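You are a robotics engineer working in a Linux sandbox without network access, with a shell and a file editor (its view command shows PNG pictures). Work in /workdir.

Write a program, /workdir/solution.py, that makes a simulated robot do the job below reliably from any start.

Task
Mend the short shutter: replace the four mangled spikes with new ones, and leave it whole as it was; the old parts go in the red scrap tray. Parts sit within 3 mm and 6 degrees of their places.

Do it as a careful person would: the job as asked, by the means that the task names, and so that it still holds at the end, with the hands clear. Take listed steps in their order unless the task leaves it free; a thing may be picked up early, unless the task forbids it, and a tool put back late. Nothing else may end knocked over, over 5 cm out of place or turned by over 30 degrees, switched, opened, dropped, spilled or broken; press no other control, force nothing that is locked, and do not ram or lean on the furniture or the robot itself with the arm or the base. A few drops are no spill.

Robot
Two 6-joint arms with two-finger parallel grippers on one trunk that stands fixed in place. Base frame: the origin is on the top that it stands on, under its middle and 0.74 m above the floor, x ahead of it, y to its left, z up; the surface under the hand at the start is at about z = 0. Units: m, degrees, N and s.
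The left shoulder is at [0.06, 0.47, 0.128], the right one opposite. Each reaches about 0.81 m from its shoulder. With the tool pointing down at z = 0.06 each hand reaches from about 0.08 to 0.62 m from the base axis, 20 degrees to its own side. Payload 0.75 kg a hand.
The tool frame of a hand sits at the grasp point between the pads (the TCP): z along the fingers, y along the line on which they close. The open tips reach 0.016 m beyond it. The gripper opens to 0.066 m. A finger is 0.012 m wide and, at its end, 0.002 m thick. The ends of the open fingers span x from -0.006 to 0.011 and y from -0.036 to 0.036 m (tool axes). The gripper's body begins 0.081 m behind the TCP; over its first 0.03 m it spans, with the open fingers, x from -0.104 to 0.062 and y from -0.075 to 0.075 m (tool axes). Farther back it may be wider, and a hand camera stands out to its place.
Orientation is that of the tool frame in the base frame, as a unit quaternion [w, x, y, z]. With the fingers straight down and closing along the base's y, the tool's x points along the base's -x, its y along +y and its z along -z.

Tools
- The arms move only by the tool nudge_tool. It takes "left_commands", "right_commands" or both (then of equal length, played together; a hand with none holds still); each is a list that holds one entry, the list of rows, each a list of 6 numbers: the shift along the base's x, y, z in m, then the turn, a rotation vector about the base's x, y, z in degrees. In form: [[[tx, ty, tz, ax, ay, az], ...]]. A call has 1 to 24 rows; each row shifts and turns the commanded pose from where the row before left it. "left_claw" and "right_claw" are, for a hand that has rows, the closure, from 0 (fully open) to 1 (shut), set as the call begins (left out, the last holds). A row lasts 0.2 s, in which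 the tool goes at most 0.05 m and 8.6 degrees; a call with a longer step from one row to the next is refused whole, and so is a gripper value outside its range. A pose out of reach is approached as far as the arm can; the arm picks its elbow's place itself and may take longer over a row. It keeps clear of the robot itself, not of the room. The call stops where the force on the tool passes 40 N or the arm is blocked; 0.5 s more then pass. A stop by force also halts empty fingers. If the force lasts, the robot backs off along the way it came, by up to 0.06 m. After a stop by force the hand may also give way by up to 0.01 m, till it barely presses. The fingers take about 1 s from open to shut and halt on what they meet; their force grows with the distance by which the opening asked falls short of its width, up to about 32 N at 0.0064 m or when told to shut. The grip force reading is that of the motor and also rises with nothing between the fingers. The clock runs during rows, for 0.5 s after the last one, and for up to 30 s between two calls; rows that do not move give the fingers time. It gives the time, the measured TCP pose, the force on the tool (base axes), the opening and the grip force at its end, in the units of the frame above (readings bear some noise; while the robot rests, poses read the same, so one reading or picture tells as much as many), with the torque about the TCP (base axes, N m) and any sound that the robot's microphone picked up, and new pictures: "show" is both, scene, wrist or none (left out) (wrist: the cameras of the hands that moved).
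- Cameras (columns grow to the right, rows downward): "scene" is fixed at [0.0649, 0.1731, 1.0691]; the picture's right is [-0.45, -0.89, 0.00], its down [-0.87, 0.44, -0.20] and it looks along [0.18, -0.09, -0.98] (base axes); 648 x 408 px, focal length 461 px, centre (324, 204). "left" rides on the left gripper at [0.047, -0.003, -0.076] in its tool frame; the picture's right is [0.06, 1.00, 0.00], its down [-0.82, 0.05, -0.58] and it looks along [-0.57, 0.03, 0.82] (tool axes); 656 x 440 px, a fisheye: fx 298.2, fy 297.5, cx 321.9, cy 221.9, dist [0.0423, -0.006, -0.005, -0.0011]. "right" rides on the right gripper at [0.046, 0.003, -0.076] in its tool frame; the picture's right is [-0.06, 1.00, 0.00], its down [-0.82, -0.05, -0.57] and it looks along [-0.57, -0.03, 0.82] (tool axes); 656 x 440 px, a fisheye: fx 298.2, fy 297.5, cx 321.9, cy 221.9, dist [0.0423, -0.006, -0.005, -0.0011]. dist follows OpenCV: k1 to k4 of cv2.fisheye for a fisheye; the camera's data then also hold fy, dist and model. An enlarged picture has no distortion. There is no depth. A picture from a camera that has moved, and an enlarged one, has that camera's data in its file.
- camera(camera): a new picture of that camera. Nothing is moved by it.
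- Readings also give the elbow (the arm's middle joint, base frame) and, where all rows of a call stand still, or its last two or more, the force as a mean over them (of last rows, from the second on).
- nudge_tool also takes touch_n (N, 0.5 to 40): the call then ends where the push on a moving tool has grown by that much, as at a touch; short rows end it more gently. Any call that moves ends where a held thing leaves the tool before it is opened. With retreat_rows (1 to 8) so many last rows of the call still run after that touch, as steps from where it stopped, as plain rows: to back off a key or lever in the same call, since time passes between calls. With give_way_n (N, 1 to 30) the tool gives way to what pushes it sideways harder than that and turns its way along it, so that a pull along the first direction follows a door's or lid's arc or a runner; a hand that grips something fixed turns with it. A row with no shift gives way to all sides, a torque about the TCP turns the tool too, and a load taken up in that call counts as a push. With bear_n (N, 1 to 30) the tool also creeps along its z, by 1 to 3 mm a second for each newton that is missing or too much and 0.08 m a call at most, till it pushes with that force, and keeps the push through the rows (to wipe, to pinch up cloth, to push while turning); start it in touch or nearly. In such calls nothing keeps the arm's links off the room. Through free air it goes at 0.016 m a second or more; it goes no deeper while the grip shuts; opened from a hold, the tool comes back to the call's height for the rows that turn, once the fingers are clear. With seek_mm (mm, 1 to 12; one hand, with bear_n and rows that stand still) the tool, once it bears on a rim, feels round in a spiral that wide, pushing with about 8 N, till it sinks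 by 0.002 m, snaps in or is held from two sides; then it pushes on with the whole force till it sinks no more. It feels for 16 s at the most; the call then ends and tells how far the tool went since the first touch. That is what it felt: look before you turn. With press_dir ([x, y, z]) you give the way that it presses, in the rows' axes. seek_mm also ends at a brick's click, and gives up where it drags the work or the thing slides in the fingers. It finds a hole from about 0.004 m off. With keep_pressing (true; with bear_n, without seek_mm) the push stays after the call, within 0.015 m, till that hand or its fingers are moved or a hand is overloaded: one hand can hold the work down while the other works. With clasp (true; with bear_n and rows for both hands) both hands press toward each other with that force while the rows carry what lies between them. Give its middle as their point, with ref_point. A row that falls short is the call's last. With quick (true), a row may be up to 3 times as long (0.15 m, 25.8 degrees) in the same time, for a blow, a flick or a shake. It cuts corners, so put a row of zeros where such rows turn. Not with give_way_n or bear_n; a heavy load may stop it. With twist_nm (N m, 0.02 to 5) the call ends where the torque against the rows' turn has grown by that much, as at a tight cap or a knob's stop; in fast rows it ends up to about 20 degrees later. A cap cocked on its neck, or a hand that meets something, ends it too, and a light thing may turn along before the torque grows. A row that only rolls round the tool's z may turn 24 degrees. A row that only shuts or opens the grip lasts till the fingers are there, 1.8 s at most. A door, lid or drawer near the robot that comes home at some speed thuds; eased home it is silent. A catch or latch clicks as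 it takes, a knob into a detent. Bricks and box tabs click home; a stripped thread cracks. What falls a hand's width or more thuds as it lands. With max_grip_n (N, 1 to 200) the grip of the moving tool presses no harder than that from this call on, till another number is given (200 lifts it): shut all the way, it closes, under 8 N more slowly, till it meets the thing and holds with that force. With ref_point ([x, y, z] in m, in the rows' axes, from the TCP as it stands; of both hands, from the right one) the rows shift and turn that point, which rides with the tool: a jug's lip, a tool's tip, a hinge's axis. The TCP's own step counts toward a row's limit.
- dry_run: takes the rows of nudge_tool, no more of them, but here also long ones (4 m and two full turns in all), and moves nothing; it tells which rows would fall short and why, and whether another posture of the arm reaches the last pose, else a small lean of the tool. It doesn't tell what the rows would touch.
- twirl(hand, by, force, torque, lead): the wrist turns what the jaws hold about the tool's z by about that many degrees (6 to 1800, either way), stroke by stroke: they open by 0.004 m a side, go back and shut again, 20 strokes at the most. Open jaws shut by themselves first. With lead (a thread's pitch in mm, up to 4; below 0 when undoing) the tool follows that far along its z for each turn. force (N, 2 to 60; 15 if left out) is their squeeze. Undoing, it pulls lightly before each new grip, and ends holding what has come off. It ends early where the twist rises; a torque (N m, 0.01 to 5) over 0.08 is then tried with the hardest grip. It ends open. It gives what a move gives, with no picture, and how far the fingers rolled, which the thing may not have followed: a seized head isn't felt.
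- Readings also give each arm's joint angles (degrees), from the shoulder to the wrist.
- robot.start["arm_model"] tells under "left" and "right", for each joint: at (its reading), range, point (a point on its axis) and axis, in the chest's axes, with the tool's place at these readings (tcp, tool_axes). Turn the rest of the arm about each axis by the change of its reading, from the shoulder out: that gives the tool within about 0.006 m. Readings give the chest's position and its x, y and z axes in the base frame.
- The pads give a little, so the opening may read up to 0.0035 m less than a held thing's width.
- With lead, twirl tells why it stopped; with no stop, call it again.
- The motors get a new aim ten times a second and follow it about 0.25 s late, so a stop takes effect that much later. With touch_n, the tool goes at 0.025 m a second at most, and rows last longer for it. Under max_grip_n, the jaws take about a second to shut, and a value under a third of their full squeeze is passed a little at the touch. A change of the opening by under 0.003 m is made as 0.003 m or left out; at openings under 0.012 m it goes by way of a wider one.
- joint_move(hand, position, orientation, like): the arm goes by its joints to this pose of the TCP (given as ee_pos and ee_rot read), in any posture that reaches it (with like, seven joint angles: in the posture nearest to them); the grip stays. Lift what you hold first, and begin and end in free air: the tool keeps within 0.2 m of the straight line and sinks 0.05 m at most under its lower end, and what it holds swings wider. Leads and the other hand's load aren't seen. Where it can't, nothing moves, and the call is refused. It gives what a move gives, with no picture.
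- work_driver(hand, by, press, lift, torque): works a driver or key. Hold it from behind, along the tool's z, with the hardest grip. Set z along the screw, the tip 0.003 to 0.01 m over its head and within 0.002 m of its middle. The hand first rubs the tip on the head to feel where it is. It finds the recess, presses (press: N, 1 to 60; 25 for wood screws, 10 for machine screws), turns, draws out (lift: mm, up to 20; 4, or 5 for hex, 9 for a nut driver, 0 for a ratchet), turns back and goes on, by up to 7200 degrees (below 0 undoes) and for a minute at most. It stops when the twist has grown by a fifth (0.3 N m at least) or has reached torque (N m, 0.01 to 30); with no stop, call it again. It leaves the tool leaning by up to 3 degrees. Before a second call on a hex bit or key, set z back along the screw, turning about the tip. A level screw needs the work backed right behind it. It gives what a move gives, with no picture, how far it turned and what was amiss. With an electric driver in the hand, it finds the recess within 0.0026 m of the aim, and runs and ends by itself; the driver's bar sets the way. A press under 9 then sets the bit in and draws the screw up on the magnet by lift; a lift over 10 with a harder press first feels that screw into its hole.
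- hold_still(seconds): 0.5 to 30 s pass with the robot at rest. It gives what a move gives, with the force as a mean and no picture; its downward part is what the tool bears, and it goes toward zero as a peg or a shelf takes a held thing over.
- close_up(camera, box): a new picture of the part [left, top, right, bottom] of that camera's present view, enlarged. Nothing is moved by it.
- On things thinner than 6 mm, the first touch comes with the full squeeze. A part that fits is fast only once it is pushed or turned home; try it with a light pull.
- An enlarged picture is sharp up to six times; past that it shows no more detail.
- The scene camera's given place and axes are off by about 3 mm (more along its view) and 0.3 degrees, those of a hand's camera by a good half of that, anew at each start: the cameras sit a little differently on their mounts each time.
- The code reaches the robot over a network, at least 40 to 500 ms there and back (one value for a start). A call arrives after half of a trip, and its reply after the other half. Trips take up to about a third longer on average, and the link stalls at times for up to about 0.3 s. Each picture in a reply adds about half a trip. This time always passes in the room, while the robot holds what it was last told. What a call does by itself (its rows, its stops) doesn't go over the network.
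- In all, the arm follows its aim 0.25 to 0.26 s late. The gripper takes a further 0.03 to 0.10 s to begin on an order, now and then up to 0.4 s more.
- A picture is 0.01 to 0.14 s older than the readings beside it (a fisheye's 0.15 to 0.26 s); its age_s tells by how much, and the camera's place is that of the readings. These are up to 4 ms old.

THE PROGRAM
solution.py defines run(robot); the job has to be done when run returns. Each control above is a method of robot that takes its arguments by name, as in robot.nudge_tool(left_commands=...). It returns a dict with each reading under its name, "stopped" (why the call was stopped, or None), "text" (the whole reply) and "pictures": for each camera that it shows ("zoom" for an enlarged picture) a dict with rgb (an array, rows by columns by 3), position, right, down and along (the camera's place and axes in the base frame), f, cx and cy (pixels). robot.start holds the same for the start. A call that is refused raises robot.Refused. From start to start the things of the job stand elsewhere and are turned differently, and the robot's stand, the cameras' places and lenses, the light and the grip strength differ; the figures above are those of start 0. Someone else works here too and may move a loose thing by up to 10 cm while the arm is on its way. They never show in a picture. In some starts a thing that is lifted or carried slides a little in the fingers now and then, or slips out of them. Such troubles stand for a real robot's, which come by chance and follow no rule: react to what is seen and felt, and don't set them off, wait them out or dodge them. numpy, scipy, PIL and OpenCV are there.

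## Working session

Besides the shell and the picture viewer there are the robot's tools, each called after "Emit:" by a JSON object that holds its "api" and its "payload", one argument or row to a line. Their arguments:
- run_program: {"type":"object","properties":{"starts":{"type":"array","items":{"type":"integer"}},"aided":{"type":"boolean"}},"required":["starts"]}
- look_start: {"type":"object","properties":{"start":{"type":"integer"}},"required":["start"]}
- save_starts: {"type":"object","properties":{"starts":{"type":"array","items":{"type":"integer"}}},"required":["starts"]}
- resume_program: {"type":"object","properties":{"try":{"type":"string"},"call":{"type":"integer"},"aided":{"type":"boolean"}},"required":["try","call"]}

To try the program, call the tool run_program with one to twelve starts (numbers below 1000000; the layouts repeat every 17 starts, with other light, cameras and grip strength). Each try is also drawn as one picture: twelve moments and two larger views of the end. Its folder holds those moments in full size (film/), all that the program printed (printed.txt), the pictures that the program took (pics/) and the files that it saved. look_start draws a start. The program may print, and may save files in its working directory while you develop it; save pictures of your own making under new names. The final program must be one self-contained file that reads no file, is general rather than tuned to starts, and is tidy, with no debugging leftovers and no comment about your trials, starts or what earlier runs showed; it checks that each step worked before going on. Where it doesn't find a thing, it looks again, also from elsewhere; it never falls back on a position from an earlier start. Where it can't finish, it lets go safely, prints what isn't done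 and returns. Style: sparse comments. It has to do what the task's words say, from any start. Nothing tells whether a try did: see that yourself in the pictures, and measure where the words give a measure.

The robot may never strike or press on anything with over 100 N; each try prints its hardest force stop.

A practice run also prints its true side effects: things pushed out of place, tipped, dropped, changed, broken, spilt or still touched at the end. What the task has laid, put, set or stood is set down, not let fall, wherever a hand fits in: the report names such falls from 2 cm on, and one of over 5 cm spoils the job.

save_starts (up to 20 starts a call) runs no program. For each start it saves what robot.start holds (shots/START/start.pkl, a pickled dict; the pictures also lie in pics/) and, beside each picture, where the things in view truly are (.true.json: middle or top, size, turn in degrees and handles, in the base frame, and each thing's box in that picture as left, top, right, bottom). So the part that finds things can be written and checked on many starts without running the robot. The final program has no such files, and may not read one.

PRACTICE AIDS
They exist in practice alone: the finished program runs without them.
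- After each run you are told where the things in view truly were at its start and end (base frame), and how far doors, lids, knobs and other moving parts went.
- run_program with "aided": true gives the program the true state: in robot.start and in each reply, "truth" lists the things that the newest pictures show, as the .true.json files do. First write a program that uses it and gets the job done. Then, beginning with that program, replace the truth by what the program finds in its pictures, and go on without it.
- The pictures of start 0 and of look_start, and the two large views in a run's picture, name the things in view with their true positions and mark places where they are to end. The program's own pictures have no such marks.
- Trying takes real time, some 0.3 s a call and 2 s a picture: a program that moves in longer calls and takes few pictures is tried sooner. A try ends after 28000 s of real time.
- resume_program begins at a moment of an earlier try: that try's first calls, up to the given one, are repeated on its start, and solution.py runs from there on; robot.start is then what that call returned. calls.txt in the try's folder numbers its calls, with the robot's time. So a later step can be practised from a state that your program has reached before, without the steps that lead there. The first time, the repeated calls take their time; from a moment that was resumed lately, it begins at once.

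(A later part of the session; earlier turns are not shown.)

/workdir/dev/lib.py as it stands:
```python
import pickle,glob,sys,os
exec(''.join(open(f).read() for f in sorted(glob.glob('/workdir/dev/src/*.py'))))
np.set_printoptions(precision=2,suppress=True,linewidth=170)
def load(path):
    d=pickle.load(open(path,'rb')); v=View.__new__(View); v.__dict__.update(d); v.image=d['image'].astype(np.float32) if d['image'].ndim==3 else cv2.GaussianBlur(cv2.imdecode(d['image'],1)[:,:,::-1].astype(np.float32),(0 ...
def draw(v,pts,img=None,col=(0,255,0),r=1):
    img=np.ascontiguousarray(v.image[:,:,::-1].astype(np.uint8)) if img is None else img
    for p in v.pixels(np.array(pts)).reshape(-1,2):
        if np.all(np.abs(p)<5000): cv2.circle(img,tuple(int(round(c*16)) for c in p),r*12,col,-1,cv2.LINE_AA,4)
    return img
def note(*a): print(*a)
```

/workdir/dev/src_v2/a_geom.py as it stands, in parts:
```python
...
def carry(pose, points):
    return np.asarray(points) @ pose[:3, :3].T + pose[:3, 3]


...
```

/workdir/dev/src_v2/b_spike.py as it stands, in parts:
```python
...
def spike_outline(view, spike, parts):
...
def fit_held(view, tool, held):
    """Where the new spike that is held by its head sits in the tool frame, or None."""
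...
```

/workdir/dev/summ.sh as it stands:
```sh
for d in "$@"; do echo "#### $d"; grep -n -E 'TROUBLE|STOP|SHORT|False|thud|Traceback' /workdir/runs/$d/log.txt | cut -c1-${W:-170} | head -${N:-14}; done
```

Emit:
{"api": "run_program", "payload": {
  "starts": [101,203,305,407,509,611,713,815]
}}

```text
start 101: the program ran to its end; ended at 504 s after 298 calls; force stops 0; side effects: none; picture: runs/015_start101/film.png
truly, at the start (base frame, m): short shutter middle [0.348, 0.0, 0.067], turned -90.0 degrees; blue spike middle [0.188, 0.319, 0.045], turned -108.0 degrees; blue spike middle [0.235, 0.304, 0.045], turned -108.0 degrees; blue spike middle [0.285, 0.289, 0.045], turned -108.0 degrees; blue spike middle [0.337, 0.272, 0.045], turned -108.0 degrees; mangled spike middle [0.258, 0.14, 0.046], turned -90.0 degrees; mangled spike middle [0.438, 0.14, 0.046], turned -90.0 degrees; mangled spike middle [0.258, -0.14, 0.046], turned -90.0 degrees; mangled spike middle [0.438, -0.14, 0.046], turned -90.0 degrees; spike tray top [0.254, -0.31, 0.004], turned -104.0 degrees; drilled block middle [0.261, 0.296, 0.02], turned -108.0 degrees; flat brown box inner wall middle [0.303, 0.446, 0.002], turned to -0.0 degrees (shut 90.0, open 0.0); red scrap tray middle [0.254, -0.31, 0.014], turned -104.0 degrees; leaflet middle [0.639, 0.11, 0.133], turned -88.0 degrees; flat brown box wall top middle [0.303, 0.475, 0.002], turned to -0.0 degrees (shut 90.0, open 0.0); flat brown box front wall middle [0.303, 0.505, 0.002], turned to -0.0 degrees (shut 90.0, open 0.0)
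truly, at the end (base frame, m): short shutter middle [0.348, 0.001, 0.067], turned -90.0 degrees; blue spike middle [0.258, 0.14, 0.046], turned -179.0 degrees; blue spike middle [0.438, 0.14, 0.046], turned -118.0 degrees; blue spike middle [0.258, -0.14, 0.046], turned -152.0 degrees; blue spike middle [0.438, -0.14, 0.046], turned 144.0 degrees; mangled spike middle [0.262, -0.274, 0.011], turned 73.0 degrees; mangled spike middle [0.251, -0.325, 0.011], turned 90.0 degrees; mangled spike middle [0.25, -0.31, 0.011], turned -108.0 degrees; mangled spike middle [0.261, -0.292, 0.011], turned -107.0 degrees; spike tray top [0.257, -0.307, 0.004], turned -104.0 degrees; thumb nut middle [0.288, -0.494, 0.008], turned -90.0 degrees; thumb nut middle [0.288, -0.552, 0.008], turned -90.0 degrees; thumb nut middle [0.288, -0.436, 0.008], turned -90.0 degrees; flat brown box front wall middle [0.303, 0.505, 0.002], turned to -0.0 degrees (shut 90.0, open 0.0); flat brown box wall top middle [0.303, 0.475, 0.002], turned to -0.0 degrees (shut 90.0, open 0.0); flat brown box inner wall middle [0.303, 0.446, 0.002], turned to -0.0 degrees (shut 90.0, open 0.0)
truly, parts that move: flat brown box inner wall turns from 90 (shut) to 0 (open) degrees: -0 at the start, -0 to -0 on the way, -0 at the end; flat brown box wall top turns from 90 (shut) to 0 (open) degrees: -0 at the start, -0 to -0 on the way, -0 at the end; flat brown box front wall turns from 90 (shut) to 0 (open) degrees: -0 at the start, -0 to -0 on the way, -0 at the end; flat brown box left front ear turns from 90 (shut) to 0 (open) degrees: -0 at the start, -0 to -0 on the way, -0 at the end; flat brown box right front ear turns from 90 (shut) to 0 (open) degrees: -0 at the start, -0 to -0 on the way, -0 at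 the end

start 203: the program ran to its end; ended at 535 s after 303 calls; force stops 0; side effects: none; picture: runs/015_start203/film.png
truly, at the start (base frame, m): short shutter middle [0.348, 0.0, 0.067], turned -90.0 degrees; blue spike middle [0.188, 0.319, 0.045], turned -108.0 degrees; blue spike middle [0.235, 0.304, 0.045], turned -108.0 degrees; blue spike middle [0.285, 0.289, 0.045], turned -108.0 degrees; blue spike middle [0.337, 0.272, 0.045], turned -108.0 degrees; mangled spike middle [0.258, 0.14, 0.046], turned -90.0 degrees; mangled spike middle [0.438, 0.14, 0.046], turned -90.0 degrees; mangled spike middle [0.258, -0.14, 0.046], turned -90.0 degrees; mangled spike middle [0.438, -0.14, 0.046], turned -90.0 degrees; spike tray top [0.254, -0.31, 0.004], turned -104.0 degrees; drilled block middle [0.261, 0.296, 0.02], turned -108.0 degrees; flat brown box inner wall middle [0.303, 0.446, 0.002], turned to -0.0 degrees (shut 90.0, open 0.0); flat brown box right front ear middle [0.416, 0.506, 0.002], turned to -0.0 degrees (shut 90.0, open 0.0); flat brown box wall top middle [0.303, 0.475, 0.002], turned to -0.0 degrees (shut 90.0, open 0.0); flat brown box front wall middle [0.303, 0.505, 0.002], turned to -0.0 degrees (shut 90.0, open 0.0); leaflet middle [0.639, 0.11, 0.133], turned -87.0 degrees
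truly, at the end (base frame, m): short shutter middle [0.348, 0.0, 0.067], turned -90.0 degrees; blue spike middle [0.258, 0.14, 0.046], turned -164.0 degrees; blue spike middle [0.438, 0.14, 0.046], turned 4.0 degrees; blue spike middle [0.258, -0.14, 0.046], turned 180.0 degrees; blue spike middle [0.438, -0.14, 0.046], turned 164.0 degrees; mangled spike middle [0.265, -0.275, 0.011], turned 93.0 degrees; mangled spike middle [0.255, -0.318, 0.019], turned 88.0 degrees; mangled spike middle [0.249, -0.328, 0.011], turned -112.0 degrees; mangled spike middle [0.253, -0.293, 0.011], turned -108.0 degrees; spike tray top [0.255, -0.31, 0.004], turned -104.0 degrees; thumb nut middle [0.288, -0.494, 0.008], turned -90.0 degrees; thumb nut middle [0.288, -0.552, 0.008], turned -90.0 degrees; thumb nut middle [0.288, -0.436, 0.008], turned -90.0 degrees; flat brown box front wall middle [0.303, 0.505, 0.002], turned to -0.0 degrees (shut 90.0, open 0.0); flat brown box wall top middle [0.303, 0.475, 0.002], turned to -0.0 degrees (shut 90.0, open 0.0); flat brown box inner wall middle [0.303, 0.446, 0.002], turned to -0.0 degrees (shut 90.0, open 0.0)
truly, parts that move: flat brown box inner wall turns from 90 (shut) to 0 (open) degrees: -0 at the start, -0 to -0 on the way, -0 at the end; flat brown box right front ear turns from 90 (shut) to 0 (open) degrees: -0 at the start, -0 to -0 on the way, -0 at the end; flat brown box wall top turns from 90 (shut) to 0 (open) degrees: -0 at the start, -0 to -0 on the way, -0 at the end; flat brown box front wall turns from 90 (shut) to 0 (open) degrees: -0 at the start, -0 to -0 on the way, -0 at the end; flat brown box left front ear turns from 90 (shut) to 0 (open) degrees: -0 at the start, -0 to -0 on the way, -0 at the end

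start 305: the program ran to its end; ended at 535 s after 300 calls; force stops 0; side effects: none; picture: runs/015_start305/film.png
truly, at the start (base frame, m): short shutter middle [0.348, 0.0, 0.067], turned -90.0 degrees; blue spike middle [0.188, 0.319, 0.045], turned -108.0 degrees; blue spike middle [0.235, 0.304, 0.045], turned -108.0 degrees; blue spike middle [0.285, 0.289, 0.045], turned -108.0 degrees; blue spike middle [0.337, 0.272, 0.045], turned -108.0 degrees; mangled spike middle [0.258, 0.14, 0.046], turned -90.0 degrees; mangled spike middle [0.438, 0.14, 0.046], turned -90.0 degrees; mangled spike middle [0.258, -0.14, 0.046], turned -90.0 degrees; mangled spike middle [0.438, -0.14, 0.046], turned -90.0 degrees; spike tray top [0.254, -0.31, 0.004], turned -104.0 degrees; drilled block middle [0.261, 0.296, 0.02], turned -108.0 degrees; red scrap tray middle [0.254, -0.31, 0.014], turned -104.0 degrees; leaflet middle [0.639, 0.11, 0.133], turned -87.0 degrees; flat brown box inner wall middle [0.303, 0.446, 0.002], turned to -0.0 degrees (shut 90.0, open 0.0); flat brown box wall top middle [0.303, 0.475, 0.002], turned to -0.0 degrees (shut 90.0, open 0.0); flat brown box front wall middle [0.303, 0.505, 0.002], turned to -0.0 degrees (shut 90.0, open 0.0)
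truly, at the end (base frame, m): short shutter middle [0.348, 0.001, 0.067], turned -90.0 degrees; blue spike middle [0.258, 0.14, 0.046], turned -178.0 degrees; blue spike middle [0.438, 0.14, 0.046], turned -92.0 degrees; blue spike middle [0.258, -0.14, 0.046], turned 177.0 degrees; blue spike middle [0.438, -0.14, 0.046], turned 141.0 degrees; mangled spike middle [0.256, -0.277, 0.011], turned 80.0 degrees; mangled spike middle [0.252, -0.329, 0.017], turned -92.0 degrees; mangled spike middle [0.247, -0.325, 0.011], turned -105.0 degrees; mangled spike middle [0.254, -0.3, 0.011], turned -107.0 degrees; spike tray top [0.255, -0.31, 0.004], turned -104.0 degrees; thumb nut middle [0.288, -0.494, 0.008], turned -90.0 degrees; thumb nut middle [0.288, -0.552, 0.008], turned -90.0 degrees; thumb nut middle [0.288, -0.436, 0.008], turned -90.0 degrees; flat brown box front wall middle [0.303, 0.505, 0.002], turned to -0.0 degrees (shut 90.0, open 0.0); flat brown box wall top middle [0.303, 0.475, 0.002], turned to -0.0 degrees (shut 90.0, open 0.0); flat brown box inner wall middle [0.303, 0.446, 0.002], turned to -0.0 degrees (shut 90.0, open 0.0)
truly, parts that move: flat brown box inner wall turns from 90 (shut) to 0 (open) degrees: -0 at the start, -0 to -0 on the way, -0 at the end; flat brown box wall top turns from 90 (shut) to 0 (open) degrees: -0 at the start, -0 to -0 on the way, -0 at the end; flat brown box front wall turns from 90 (shut) to 0 (open) degrees: -0 at the start, -0 to -0 on the way, -0 at the end; flat brown box left front ear turns from 90 (shut) to 0 (open) degrees: -0 at the start, -0 to -0 on the way, -0 at the end; flat brown box right front ear turns from 90 (shut) to 0 (open) degrees: -0 at the start, -0 to -0 on the way, -0 at the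 end

start 407: the program ran to its end; ended at 556 s after 301 calls; force stops 0; side effects: none; picture: runs/015_start407/film.png
truly, at the start (base frame, m): short shutter middle [0.348, 0.0, 0.067], turned -90.0 degrees; blue spike middle [0.188, 0.319, 0.045], turned -108.0 degrees; blue spike middle [0.235, 0.304, 0.045], turned -108.0 degrees; blue spike middle [0.285, 0.289, 0.045], turned -108.0 degrees; blue spike middle [0.337, 0.272, 0.045], turned -108.0 degrees; mangled spike middle [0.258, 0.14, 0.046], turned -90.0 degrees; mangled spike middle [0.438, 0.14, 0.046], turned -90.0 degrees; mangled spike middle [0.258, -0.14, 0.046], turned -90.0 degrees; mangled spike middle [0.438, -0.14, 0.046], turned -90.0 degrees; spike tray top [0.254, -0.31, 0.004], turned -104.0 degrees; drilled block middle [0.261, 0.296, 0.02], turned -108.0 degrees; flat brown box inner wall middle [0.303, 0.446, 0.002], turned to -0.0 degrees (shut 90.0, open 0.0); flat brown box wall top middle [0.303, 0.475, 0.002], turned to -0.0 degrees (shut 90.0, open 0.0); flat brown box front wall middle [0.303, 0.505, 0.002], turned to -0.0 degrees (shut 90.0, open 0.0); red scrap tray middle [0.254, -0.31, 0.014], turned -104.0 degrees; flat brown box right front ear middle [0.416, 0.506, 0.002], turned to -0.0 degrees (shut 90.0, open 0.0)
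truly, at the end (base frame, m): short shutter middle [0.347, 0.001, 0.067], turned -90.0 degrees; blue spike middle [0.258, 0.14, 0.046], turned -151.0 degrees; blue spike middle [0.438, 0.14, 0.046], turned -72.0 degrees; blue spike middle [0.258, -0.14, 0.046], turned 163.0 degrees; blue spike middle [0.438, -0.14, 0.046], turned 148.0 degrees; mangled spike middle [0.253, -0.332, 0.017], turned 67.0 degrees; mangled spike middle [0.259, -0.301, 0.017], turned -114.0 degrees; mangled spike middle [0.247, -0.326, 0.011], turned -121.0 degrees; mangled spike middle [0.255, -0.293, 0.011], turned -108.0 degrees; spike tray top [0.255, -0.31, 0.004], turned -104.0 degrees; thumb nut middle [0.288, -0.494, 0.008], turned -90.0 degrees; thumb nut middle [0.288, -0.552, 0.008], turned -90.0 degrees; thumb nut middle [0.288, -0.436, 0.008], turned -90.0 degrees; flat brown box front wall middle [0.303, 0.505, 0.002], turned to -0.0 degrees (shut 90.0, open 0.0); flat brown box wall top middle [0.303, 0.475, 0.002], turned to -0.0 degrees (shut 90.0, open 0.0); flat brown box inner wall middle [0.303, 0.446, 0.002], turned to -0.0 degrees (shut 90.0, open 0.0)
truly, parts that move: flat brown box inner wall turns from 90 (shut) to 0 (open) degrees: -0 at the start, -0 to -0 on the way, -0 at the end; flat brown box wall top turns from 90 (shut) to 0 (open) degrees: -0 at the start, -0 to -0 on the way, -0 at the end; flat brown box front wall turns from 90 (shut) to 0 (open) degrees: -0 at the start, -0 to -0 on the way, -0 at the end; flat brown box right front ear turns from 90 (shut) to 0 (open) degrees: -0 at the start, -0 to -0 on the way, -0 at the end; flat brown box left front ear turns from 90 (shut) to 0 (open) degrees: -0 at the start, -0 to -0 on the way, -0 at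 the end

start 509: the program ran to its end; ended at 493 s after 298 calls; force stops 0; side effects: none; picture: runs/015_start509/film.png
truly, at the start (base frame, m): short shutter middle [0.348, 0.0, 0.067], turned -90.0 degrees; blue spike middle [0.188, 0.319, 0.045], turned -108.0 degrees; blue spike middle [0.235, 0.304, 0.045], turned -108.0 degrees; blue spike middle [0.285, 0.289, 0.045], turned -108.0 degrees; blue spike middle [0.337, 0.272, 0.045], turned -108.0 degrees; mangled spike middle [0.258, 0.14, 0.046], turned -90.0 degrees; mangled spike middle [0.438, 0.14, 0.046], turned -90.0 degrees; mangled spike middle [0.258, -0.14, 0.046], turned -90.0 degrees; mangled spike middle [0.438, -0.14, 0.046], turned -90.0 degrees; spike tray top [0.254, -0.31, 0.004], turned -104.0 degrees; drilled block middle [0.261, 0.296, 0.02], turned -108.0 degrees; flat brown box inner wall middle [0.303, 0.446, 0.002], turned to -0.0 degrees (shut 90.0, open 0.0); flat brown box wall top middle [0.303, 0.475, 0.002], turned to -0.0 degrees (shut 90.0, open 0.0); flat brown box right front ear middle [0.416, 0.506, 0.002], turned to -0.0 degrees (shut 90.0, open 0.0); flat brown box front wall middle [0.303, 0.505, 0.002], turned to -0.0 degrees (shut 90.0, open 0.0); leaflet middle [0.639, 0.11, 0.133], turned -87.0 degrees
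truly, at the end (base frame, m): short shutter middle [0.348, 0.0, 0.067], turned -90.0 degrees; blue spike middle [0.258, 0.14, 0.046], turned 176.0 degrees; blue spike middle [0.438, 0.14, 0.046], turned -46.0 degrees; blue spike middle [0.258, -0.14, 0.046], turned -174.0 degrees; blue spike middle [0.438, -0.14, 0.046], turned 153.0 degrees; mangled spike middle [0.248, -0.343, 0.011], turned -130.0 degrees; mangled spike middle [0.252, -0.331, 0.011], turned 80.0 degrees; mangled spike middle [0.247, -0.315, 0.011], turned -107.0 degrees; mangled spike middle [0.256, -0.294, 0.011], turned -109.0 degrees; spike tray top [0.255, -0.31, 0.004], turned -104.0 degrees; thumb nut middle [0.288, -0.494, 0.008], turned -90.0 degrees; thumb nut middle [0.288, -0.552, 0.008], turned -90.0 degrees; thumb nut middle [0.288, -0.436, 0.008], turned -90.0 degrees; flat brown box front wall middle [0.303, 0.505, 0.002], turned to -0.0 degrees (shut 90.0, open 0.0); flat brown box wall top middle [0.303, 0.475, 0.002], turned to -0.0 degrees (shut 90.0, open 0.0); flat brown box inner wall middle [0.303, 0.446, 0.002], turned to -0.0 degrees (shut 90.0, open 0.0)
truly, parts that move: flat brown box inner wall turns from 90 (shut) to 0 (open) degrees: -0 at the start, -0 to -0 on the way, -0 at the end; flat brown box wall top turns from 90 (shut) to 0 (open) degrees: -0 at the start, -0 to -0 on the way, -0 at the end; flat brown box right front ear turns from 90 (shut) to 0 (open) degrees: -0 at the start, -0 to -0 on the way, -0 at the end; flat brown box front wall turns from 90 (shut) to 0 (open) degrees: -0 at the start, -0 to -0 on the way, -0 at the end; flat brown box left front ear turns from 90 (shut) to 0 (open) degrees: -0 at the start, -0 to -0 on the way, -0 at the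 end

start 611: the program ran to its end; ended at 405 s after 226 calls; force stops 0; side effects: spike is still touched; picture: runs/015_start611/film.png
truly, at the start (base frame, m): short shutter middle [0.348, 0.0, 0.067], turned -90.0 degrees; blue spike middle [0.188, 0.319, 0.045], turned -108.0 degrees; blue spike middle [0.235, 0.304, 0.045], turned -108.0 degrees; blue spike middle [0.285, 0.289, 0.045], turned -108.0 degrees; blue spike middle [0.337, 0.272, 0.045], turned -108.0 degrees; mangled spike middle [0.258, 0.14, 0.046], turned -90.0 degrees; mangled spike middle [0.438, 0.14, 0.046], turned -90.0 degrees; mangled spike middle [0.258, -0.14, 0.046], turned -90.0 degrees; mangled spike middle [0.438, -0.14, 0.046], turned -90.0 degrees; spike tray top [0.254, -0.31, 0.004], turned -104.0 degrees; drilled block middle [0.261, 0.296, 0.02], turned -108.0 degrees; flat brown box inner wall middle [0.303, 0.446, 0.002], turned to -0.0 degrees (shut 90.0, open 0.0); flat brown box wall top middle [0.303, 0.475, 0.002], turned to -0.0 degrees (shut 90.0, open 0.0); leaflet middle [0.639, 0.11, 0.133], turned -87.0 degrees; flat brown box front wall middle [0.303, 0.505, 0.002], turned to -0.0 degrees (shut 90.0, open 0.0); flat brown box right front ear middle [0.416, 0.506, 0.002], turned to -0.0 degrees (shut 90.0, open 0.0)
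truly, at the end (base frame, m): short shutter middle [0.348, 0.001, 0.067], turned -90.0 degrees; blue spike middle [0.187, 0.312, 0.045], turned -109.0 degrees; blue spike middle [0.286, 0.494, 0.25], turned -105.0 degrees; blue spike middle [0.258, -0.14, 0.046], turned -153.0 degrees; blue spike middle [0.438, -0.14, 0.046], turned -167.0 degrees; mangled spike middle [0.258, 0.14, 0.046], turned -90.0 degrees; mangled spike middle [0.245, -0.33, 0.011], turned 80.0 degrees; mangled spike middle [0.246, -0.315, 0.011], turned -110.0 degrees; mangled spike middle [0.257, -0.294, 0.011], turned -109.0 degrees; spike tray top [0.255, -0.31, 0.004], turned -104.0 degrees; thumb nut middle [0.288, -0.494, 0.008], turned -90.0 degrees; thumb nut middle [0.288, -0.552, 0.008], turned -90.0 degrees; thumb nut middle [0.288, -0.436, 0.008], turned -90.0 degrees; flat brown box front wall middle [0.303, 0.505, 0.002], turned to -0.0 degrees (shut 90.0, open 0.0); flat brown box wall top middle [0.303, 0.475, 0.002], turned to -0.0 degrees (shut 90.0, open 0.0); thumb nut middle [0.288, -0.61, 0.008], turned -90.0 degrees
truly, parts that move: flat brown box inner wall turns from 90 (shut) to 0 (open) degrees: -0 at the start, -0 to -0 on the way, -0 at the end; flat brown box wall top turns from 90 (shut) to 0 (open) degrees: -0 at the start, -0 to -0 on the way, -0 at the end; flat brown box front wall turns from 90 (shut) to 0 (open) degrees: -0 at the start, -0 to -0 on the way, -0 at the end; flat brown box right front ear turns from 90 (shut) to 0 (open) degrees: -0 at the start, -0 to -0 on the way, -0 at the end; flat brown box left front ear turns from 90 (shut) to 0 (open) degrees: -0 at the start, -0 to -0 on the way, -0 at the end
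Not finished: the spike or its hole is not in sight

start 713: the program ran to its end; ended at 525 s after 288 calls; force stops 1, the hardest at 54 N; side effects: spike is still touched; picture: runs/015_start713/film.png
truly, at the start (base frame, m): short shutter middle [0.348, 0.0, 0.067], turned -90.0 degrees; blue spike middle [0.188, 0.319, 0.045], turned -108.0 degrees; blue spike middle [0.235, 0.304, 0.045], turned -108.0 degrees; blue spike middle [0.285, 0.289, 0.045], turned -108.0 degrees; blue spike middle [0.337, 0.272, 0.045], turned -108.0 degrees; mangled spike middle [0.258, 0.14, 0.046], turned -90.0 degrees; mangled spike middle [0.438, 0.14, 0.046], turned -90.0 degrees; mangled spike middle [0.258, -0.14, 0.046], turned -90.0 degrees; mangled spike middle [0.438, -0.14, 0.046], turned -90.0 degrees; spike tray top [0.254, -0.31, 0.004], turned -104.0 degrees; drilled block middle [0.261, 0.296, 0.02], turned -108.0 degrees; leaflet middle [0.639, 0.11, 0.133], turned -88.0 degrees; red scrap tray middle [0.254, -0.31, 0.014], turned -104.0 degrees; flat brown box inner wall middle [0.303, 0.446, 0.002], turned to -0.0 degrees (shut 90.0, open 0.0); flat brown box wall top middle [0.303, 0.475, 0.002], turned to -0.0 degrees (shut 90.0, open 0.0); flat brown box front wall middle [0.303, 0.505, 0.002], turned to -0.0 degrees (shut 90.0, open 0.0)
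truly, at the end (base frame, m): short shutter middle [0.348, 0.0, 0.067], turned -90.0 degrees; blue spike middle [0.287, 0.491, 0.247], turned -115.0 degrees; blue spike middle [0.438, 0.14, 0.046], turned -138.0 degrees; blue spike middle [0.258, -0.14, 0.046], turned -174.0 degrees; blue spike middle [0.438, -0.14, 0.046], turned 171.0 degrees; mangled spike middle [0.263, -0.278, 0.011], turned 79.0 degrees; mangled spike middle [0.25, -0.336, 0.011], turned 93.0 degrees; mangled spike middle [0.251, -0.32, 0.011], turned -106.0 degrees; mangled spike middle [0.257, -0.298, 0.011], turned -108.0 degrees; spike tray top [0.255, -0.31, 0.004], turned -104.0 degrees; thumb nut middle [0.288, -0.494, 0.008], turned -90.0 degrees; thumb nut middle [0.288, -0.552, 0.008], turned -90.0 degrees; thumb nut middle [0.288, -0.436, 0.008], turned -90.0 degrees; flat brown box front wall middle [0.303, 0.505, 0.002], turned to -0.0 degrees (shut 90.0, open 0.0); flat brown box wall top middle [0.303, 0.475, 0.002], turned to -0.0 degrees (shut 90.0, open 0.0); flat brown box inner wall middle [0.303, 0.446, 0.002], turned to -0.0 degrees (shut 90.0, open 0.0)
truly, parts that move: flat brown box inner wall turns from 90 (shut) to 0 (open) degrees: -0 at the start, -0 to -0 on the way, -0 at the end; flat brown box wall top turns from 90 (shut) to 0 (open) degrees: -0 at the start, -0 to -0 on the way, -0 at the end; flat brown box front wall turns from 90 (shut) to 0 (open) degrees: -0 at the start, -0 to -0 on the way, -0 at the end; flat brown box left front ear turns from 90 (shut) to 0 (open) degrees: -0 at the start, -0 to -0 on the way, -0 at the end; flat brown box right front ear turns from 90 (shut) to 0 (open) degrees: -0 at the start, -0 to -0 on the way, -0 at the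 end
Not finished: stopped in row 3 (left hand): the force on the tool passed its limit at 54 N (the readings are from after the stop); the commanded pose is now the measured one

start 815: the program ran to its end; ended at 592 s after 292 calls; force stops 0; side effects: none; picture: runs/015_start815/film.png
truly, at the start (base frame, m): short shutter middle [0.348, 0.0, 0.067], turned -90.0 degrees; blue spike middle [0.188, 0.319, 0.045], turned -108.0 degrees; blue spike middle [0.235, 0.304, 0.045], turned -108.0 degrees; blue spike middle [0.285, 0.289, 0.045], turned -108.0 degrees; blue spike middle [0.337, 0.272, 0.045], turned -108.0 degrees; mangled spike middle [0.258, 0.14, 0.046], turned -90.0 degrees; mangled spike middle [0.438, 0.14, 0.046], turned -90.0 degrees; mangled spike middle [0.258, -0.14, 0.046], turned -90.0 degrees; mangled spike middle [0.438, -0.14, 0.046], turned -90.0 degrees; spike tray top [0.254, -0.31, 0.004], turned -104.0 degrees; drilled block middle [0.261, 0.296, 0.02], turned -108.0 degrees; flat brown box inner wall middle [0.303, 0.446, 0.002], turned to -0.0 degrees (shut 90.0, open 0.0); flat brown box wall top middle [0.303, 0.475, 0.002], turned to -0.0 degrees (shut 90.0, open 0.0); leaflet middle [0.639, 0.11, 0.133], turned -87.0 degrees; flat brown box right front ear middle [0.416, 0.506, 0.002], turned to -0.0 degrees (shut 90.0, open 0.0); flat brown box front wall middle [0.303, 0.505, 0.002], turned to -0.0 degrees (shut 90.0, open 0.0)
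truly, at the end (base frame, m): short shutter middle [0.349, 0.0, 0.067], turned -90.0 degrees; blue spike middle [0.258, 0.14, 0.046], turned -97.0 degrees; blue spike middle [0.438, 0.14, 0.046], turned -51.0 degrees; blue spike middle [0.258, -0.14, 0.046], turned 178.0 degrees; blue spike middle [0.438, -0.14, 0.046], turned -169.0 degrees; mangled spike middle [0.246, -0.331, 0.019], turned 127.0 degrees; mangled spike middle [0.25, -0.328, 0.011], turned 77.0 degrees; mangled spike middle [0.248, -0.313, 0.011], turned -108.0 degrees; mangled spike middle [0.256, -0.292, 0.011], turned -107.0 degrees; spike tray top [0.255, -0.31, 0.004], turned -104.0 degrees; thumb nut middle [0.288, -0.494, 0.008], turned -90.0 degrees; thumb nut middle [0.288, -0.552, 0.008], turned -90.0 degrees; thumb nut middle [0.288, -0.436, 0.008], turned -90.0 degrees; flat brown box wall top middle [0.303, 0.475, 0.002], turned to -0.0 degrees (shut 90.0, open 0.0); flat brown box front wall middle [0.303, 0.505, 0.002], turned to -0.0 degrees (shut 90.0, open 0.0); thumb nut middle [0.288, -0.61, 0.008], turned -90.0 degrees
truly, parts that move: flat brown box inner wall turns from 90 (shut) to 0 (open) degrees: -0 at the start, -0 to -0 on the way, -0 at the end; flat brown box wall top turns from 90 (shut) to 0 (open) degrees: -0 at the start, -0 to -0 on the way, -0 at the end; flat brown box right front ear turns from 90 (shut) to 0 (open) degrees: -0 at the start, -0 to -0 on the way, -0 at the end; flat brown box front wall turns from 90 (shut) to 0 (open) degrees: -0 at the start, -0 to -0 on the way, -0 at the end; flat brown box left front ear turns from 90 (shut) to 0 (open) degrees: -0 at the start, -0 to -0 on the way, -0 at the end
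```

```bash
cd /workdir/dev && sh summ.sh 015_start101 015_start203 015_start305 015_start407 015_start509 015_start611 015_start713 015_start815; grep -n "== fetch" ../runs/015_start611/log.txt; tail -75 ../runs/015_start611/log.txt | cut -c1-150 | head -50
```

```text
#### 015_start101
#### 015_start203
#### 015_start305
#### 015_start407
#### 015_start509
#### 015_start611
191:TROUBLE insert the spike or its hole is not in sight
217:    133 l t 244.10 n 1 p [ 257.1 -133.7  100.3] yaw -71 ln 37.7 F [-0.7, 2.8, -0.7] g 0.03   SHORT left hand out of reach, approached as far as the arm can: row 1 (ro
327:TROUBLE insert the spike or its hole is not in sight
337:TROUBLE insert the spike or its hole is not in sight
347:TROUBLE insert the spike or its hole is not in sight
357:TROUBLE insert the spike or its hole is not in sight
367:TROUBLE insert the spike or its hole is not in sight
#### 015_start713
443:TROUBLE insert the spike does not go in
445:    286 l t 518.00 n 10 p [256.  146.7 104. ] yaw -59 ln 28.0 F [0.0, -1.0, -0.6] g 0.02  STOP stopped in row 3 (left hand): the force on the tool passed its limit at
#### 015_start815
58:== fetch 37
168:== fetch 37
304:== fetch 25
    189 r t 354.20 n 23 p [ 249.9 -331.6   74.4] yaw -15 ln 10.1 F [1.2, 0.0, 7.1] g 0.01   
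    190 r t 355.70 n 4 p [ 251.4 -329.6   43.8] yaw -14 ln 9.9 F [1.0, 1.2, 7.3] g 0.01   
    191 r t 357.10 n 3 p [ 250.9 -328.4   31. ] yaw -15 ln 8.9 F [-6.8, -7.0, 0.5] g 0.01   
approached [-0.71  0.37  6.74] [ 1.26 -1.6   0.15] [ 40.56 -11.48 144.94  -6.96  43.91  62.9 ]
    192 r t 359.10 n 7 p [ 252.9 -326.4   27.9] yaw -15 ln 9.0 F [-2.0, -3.0, 4.0] g 0.01   
    193 r t 360.20 n 1 p [ 253.  -326.1   27.8] yaw -15 ln 9.0 F [-3.3, -3.2, 3.9] g 0.02   
    194 r t 361.70 n 4 p [ 252.8 -326.4   55.6] yaw -15 ln 9.3 F [0.8, -0.4, -9.5] g 0.02   
== fetch 25
== park right
    195 r t 365.80 n 17 p [ 303.9 -497.7  278.3] yaw 0 ln 4.0 F [-7.8, 3.5, -10.4] g 0.02   
    196 l t 366.90 n 1 p [302.3 499.  296.6] yaw 0 ln 5.9 F [-2.3, -2.5, -1.2] g 0.04   
    197 l t 370.50 n 14 p [231.2 311.  125.2] yaw -2 ln 25.1 F [0.4, -0.1, 6.3] g 0.04   
    198 l t 371.40 n 1 p [231.  311.1 123.8] yaw -2 ln 25.1 F [0.8, 0.6, 6.2] g 0.04   
  look v037_l True 106 0.85 [-0.06  0.13 -0.33 -0.08  0.   -0.02] 0.42
  zoom v038_z
standing [ 3.02 -0.11  0.15] 1.00 0.98
    200 l t 373.40 n 4 p [237.5 306.9 110.4] yaw -2 ln 24.1 F [-6.1, 7.4, -1.8] g 0.04   
    201 l t 374.90 n 4 p [236.8 307.6  97.3] yaw -2 ln 24.4 F [-1.4, -1.2, 7.1] g 0.04   
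    202 l t 376.10 n 3 p [235.9 308.5  89.5] yaw -3 ln 24.6 F [0.2, -2.0, 5.7] g 0.04   
approached [-0.69  0.77  0.11] [-0.55 -0.43  0.01] [ 58.74 -24.64 145.69 -24.38  49.21  71.  ]
    203 l t 377.40 n 1 p [236.4 310.   88.4] yaw -2 ln 24.9 F [1.1, -3.3, 5.7] g 0.02   
    204 l t 378.70 n 3 p [237.2 306.5 111.6] yaw -2 ln 25.4 F [2.6, -0.6, -10.3] g 0.02   
    205 l t 380.40 n 4 p [236.2 306.9 139.8] yaw -3 ln 24.8 F [0.4, -2.1, -8.6] g 0.02   
== insert left (1, 1)
    206 l t 383.70 n 13 p [431.3 140.5 177.1] yaw -41 ln 23.3 F [-10.6, 7.6, -0.9] g 0.02   
    207 l t 384.60 n 1 p [431.5 140.4 177.3] yaw -41 ln 23.3 F [-7.6, 7.8, -1.4] g 0.02   
  look v039_l True 259 1.00 [-1.18 -0.33  0.24  0.09 -0.12  0.01] 4.39
  zoom v040_z
held [ 8.49 -2.1   0.39] 20.05 -2.66 0.96 0.44
hole [ 0.2   0.11 -0.  ]
TROUBLE insert the spike or its hole is not in sight
== withdraw left
    209 l t 386.30 n 2 p [434.5 137.3 197.9] yaw -40 ln 24.2 F [-0.3, 0.3, -8.7] g 0.02   
== insert left (1, 1)
    210 l t 387.60 n 3 p [433.3 136.3 192. ] yaw -41 ln 25.1 F [9.5, -8.2, 5.6] g 0.02   
    211 l t 388.40 n 1 p [433.1 136.4 191.9] yaw -41 ln 25.1 F [7.9, -7.3, 4.3] g 0.02   
  look v041_l True 321 0.98 [-0.41 -0.23  0.47 -0.01 -0.09  0.01] 3.71
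  zoom v042_z
held [-1.74 -1.22 -5.13] 29.32 -3.12 0.96 0.53
hole [0.47 0.33 0.  ]
TROUBLE insert the spike or its hole is not in sight
== withdraw left
    213 l t 389.90 n 1 p [433.1 135.8 202.3] yaw -41 ln 25.3 F [-0.8, 0.3, -9.1] g 0.02   
== insert left (1, 1)
    214 l t 391.40 n 3 p [433.2 138.2 191.9] yaw -41 ln 25.7 F [6.5, -6.6, 4.6] g 0.02   
    215 l t 392.30 n 1 p [433.1 138.3 191.8] yaw -41 ln 25.7 F [5.8, -6.6, 2.5] g 0.02   
  look v043_l True 324 0.99 [-0.27 -0.14  0.08  0.01 -0.04  0.03] 0.93
  zoom v044_z
held [-3.13 -1.56 -2.64] 30.45 -2.91 0.97 0.58
hole [0.67 0.13 0.  ]
```

```bash
cd /workdir/dev && tail -50 ../runs/015_start713/log.txt | cut -c1-190
```

```text
    262 r t 478.30 n 4 p [ 271.8 -273.9   53.3] yaw -15 ln 9.3 F [-0.9, -1.4, -10.1] g 0.02   
== fetch 22
== park right
    263 r t 482.70 n 18 p [ 302.6 -499.1  278.1] yaw 0 ln 4.3 F [-8.8, 3.3, -10.4] g 0.02   
    264 l t 483.80 n 1 p [301.6 500.1 295.7] yaw -0 ln 5.8 F [0.7, 0.4, 1.5] g 0.04   
    265 l t 488.30 n 18 p [188.  324.4 129.4] yaw 12 ln 22.8 F [1.6, 0.4, 6.7] g 0.04   
    266 l t 489.10 n 1 p [188.  324.  127.9] yaw 12 ln 22.9 F [-0.9, 0.8, 6.8] g 0.04   
  look v046_l True 88 0.77 [ 0.27 -0.38 -0.18  0.01 -0.02 -0.05] 0.64
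  zoom v047_z
standing [1.81 2.98 0.32] 1.00 0.98
    268 l t 491.10 n 3 p [192.7 325.3 108.9] yaw 12 ln 22.2 F [-1.8, 1.1, 4.5] g 0.04   
    269 l t 492.40 n 3 p [190.9 325.2  97.8] yaw 12 ln 22.0 F [-0.1, 0.0, 6.5] g 0.04   
    270 l t 493.60 n 3 p [191.8 326.2  89.3] yaw 12 ln 22.0 F [1.9, -1.5, 6.6] g 0.04   
approached [ 0.19  0.91 -0.19] [-0.28 -0.03 -0.1 ] [ 68.65 -28.78 147.89 -21.95  60.09  91.7 ]
    271 l t 494.90 n 1 p [191.6 326.6  87.8] yaw 11 ln 22.1 F [1.9, -2.3, 6.0] g 0.02   
    272 l t 496.20 n 3 p [192.6 322.9 110.7] yaw 12 ln 22.0 F [0.5, -2.4, -9.5] g 0.02   
    273 l t 497.70 n 4 p [190.8 325.3 140.4] yaw 12 ln 21.8 F [0.6, -2.8, -9.6] g 0.02   
== insert left (-1, 1)
    274 l t 502.10 n 18 p [271.9 152.2 184.4] yaw -58 ln 24.3 F [-0.7, 1.7, 4.5] g 0.02   
    275 l t 503.00 n 1 p [272.  152.1 184.2] yaw -58 ln 24.3 F [-0.2, 1.3, 3.8] g 0.02   
  look v048_l True 289 0.95 [-0.42 -1.05 -0.09 -0.   -0.05  0.06] 3.16
  zoom v049_z
held [-1.05  0.06 10.74] 27.63 -4.44 0.99 0.66
hole [ 0.8 -0.2 -0. ]
    277 l t 505.50 n 6 p [256.7 146.9 181.9] yaw -59 ln 27.2 F [7.0, -11.2, 3.5] g 0.02   
    278 l t 506.40 n 1 p [256.8 148.1 178.8] yaw -59 ln 27.1 F [6.2, -11.6, 3.5] g 0.02   
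    279 l t 507.40 n 2 p [256.8 148.8 171.8] yaw -58 ln 27.7 F [5.1, -9.9, 3.7] g 0.02   
approached [ 0.37 -0.61  6.81] [-0.12 -0.28 -0.26] [ 59.96 -11.61 118.19  -3.51  46.5    2.9 ]
    280 l t 508.80 n 3 p [254.6 150.1 158.6] yaw -59 ln 28.6 F [8.3, -9.6, 2.4] g 0.02   
    281 l t 510.60 n 6 p [254.6 149.9 151.2] yaw -59 ln 29.9 F [3.9, -4.2, 4.9] g 0.02   
depth [  0.03  -2.38 -13.52]
depth [  0.03  -2.38 -13.52]
    282 l t 512.40 n 5 p [256.6 149.3 139.1] yaw -59 ln 29.8 F [-3.2, 2.7, 19.6] g 0.02   
depth [  2.33  -2.57 -25.66]
depth [  2.33  -2.57 -25.66]
    283 l t 514.00 n 5 p [258.2 145.1 119.2] yaw -59 ln 28.5 F [3.2, -9.2, 19.8] g 0.02   
depth [  2.7   -5.1  -45.77]
depth [  2.7   -5.1  -45.77]
    284 l t 515.70 n 5 p [258.2 144.6 104.6] yaw -58 ln 29.2 F [6.1, -14.3, 21.7] g 0.02   
depth [  2.81  -6.88 -60.22]
depth [  2.81  -6.88 -60.22]
    285 l t 516.80 n 2 p [257.8 144.7 103.9] yaw -59 ln 29.2 F [11.9, -27.7, 22.4] g 0.02   
depth [  2.55  -6.76 -60.96]
TROUBLE insert the spike does not go in
== withdraw left
    286 l t 518.00 n 10 p [256.  146.7 104. ] yaw -59 ln 28.0 F [0.0, -1.0, -0.6] g 0.02  STOP stopped in row 3 (left hand): the force on the tool passed its limit at 54 N (the readings are 
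== withdraw left
    287 l t 520.80 n 10 p [257.3 145.6 200.9] yaw -58 ln 29.0 F [1.7, -0.4, -8.3] g 0.02   
== park left
    288 l t 524.50 n 15 p [301.  497.1 284.5] yaw 0 ln 5.5 F [-7.3, -1.8, -9.9] g 0.02   
```

```bash
cd /workdir/dev && cat t_held.py; cat mont.py; cat t_held2.py
```

```text
from lib import *
import re
def cases(runs):
    for run in runs:
        L=open(f'../runs/{run}/log.txt').read().split('\n')
        for i,l in enumerate(L):
            if l.startswith('held'):
                j=i
                while 'zoom' not in L[j]: j-=1
                yield run,L[j].split()[-1],l
if __name__=='__main__':
    ims=[]
    for run,name,l in list(cases(sys.argv[1].split(',')))[int(sys.argv[2]):int(sys.argv[3])]:
        v=load(f'../runs/{run}/{name}.pkl'); h=fit_held(v,v.tool,v.held)
        img=np.ascontiguousarray(np.clip(v.image[:,:,::-1]*1.5,0,255).astype(np.uint8))
        if h is not None:
            sp=v.tool@h; pts=spike_outline(v,sp,['shank','tip'])[0]; img=draw(v,carry(sp,pts),img)
        w=img.shape[1]; img=img[:,w//4:3*w//4]; ims.append(cv2.resize(img,(300,600),interpolation=cv2.INTER_AREA))
    cv2.imwrite('/tmp/m.png',np.hstack(ims))
import sys
from PIL import Image, ImageDraw
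def mont(files,out,cols=2,scale=1.0):
    ims=[Image.open(f).convert('RGB') for f in files]
    w=int(max(i.width for i in ims)*scale);h=int(max(i.height for i in ims)*scale)
    W=Image.new('RGB',(w*cols,h*((len(ims)+cols-1)//cols)))
    for k,(i,f) in enumerate(zip(ims,files)):
        i=i.resize((int(i.width*scale),int(i.height*scale)),Image.LANCZOS)
        ImageDraw.Draw(i).text((3,3),f.split('/')[-1],fill=(255,255,0))
        W.paste(i,((k%cols)*w,(k//cols)*h))
    W.save(out)
if __name__=='__main__':
    mont(sys.argv[4:],sys.argv[1],int(sys.argv[2]),float(sys.argv[3]))
from t_held import *
import lib
for run,name,l in cases(sys.argv[1].split(',')):
    v=load(f'../runs/{run}/{name}.pkl'); o=[]
    lib.note=lambda *a:o.append(a); h=fit_held(v,v.tool,v.held); a=o[-1]
    print(run[:3],name,'was',l.split(']')[1],'| now',a[1],*['%.2f'%x for x in a[2:]],'' if h is not None else 'NONE')
```

```bash
cd /workdir/dev && cat > t_h3.py <<'E'
from t_held import *
import lib
ims=[]
for spec in sys.argv[1:]:
    run,name=spec.split(':')
    v=load(glob.glob(f'../runs/{run}/{name}*.pkl')[0]); o=[]
    keep=[]; fs=lib.fit_spike
    def spy(*a,**k):
        r=fs(*a,**k); keep.append((a[1],r[0])); return r
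    lib.fit_spike=spy; h=lib.fit_held(v,v.tool,v.held); lib.fit_spike=fs
    img=np.ascontiguousarray(np.clip(v.image[:,:,::-1]*1.5,0,255).astype(np.uint8))
    for sp,col in zip(keep[-1],((0,0,255),(0,255,0))):
        pts=spike_outline(v,sp,['shank','tip'])[0]; img=draw(v,carry(sp,pts),img,col)
    w=img.shape[1]; img=img[:,w//5:4*w//5]; ims.append(cv2.resize(img,(420,700),interpolation=cv2.INTER_AREA))
cv2.imwrite('/tmp/m.png',np.hstack(ims))
E
python3 t_h3.py 015_start611:v040 015_start611:v042 015_start713:v049 015_start101:v014
```

```text
held [ 4.2  -1.31  6.48] 23.408138455768405 -3.3627655683080517 0.96627283 0.7297297297297297
held [-2.62 -1.5  -3.68] 30.019435852517702 -2.8884184252640317 0.96434754 0.6329113924050633
held [-0.71 -0.08 10.39] 27.233961498239022 -4.123656805092823 0.9918752 0.6455696202531646
held [3.96 0.23 6.88] 39.01185945055273 0.46726018603931957 0.99765974 0.775
```

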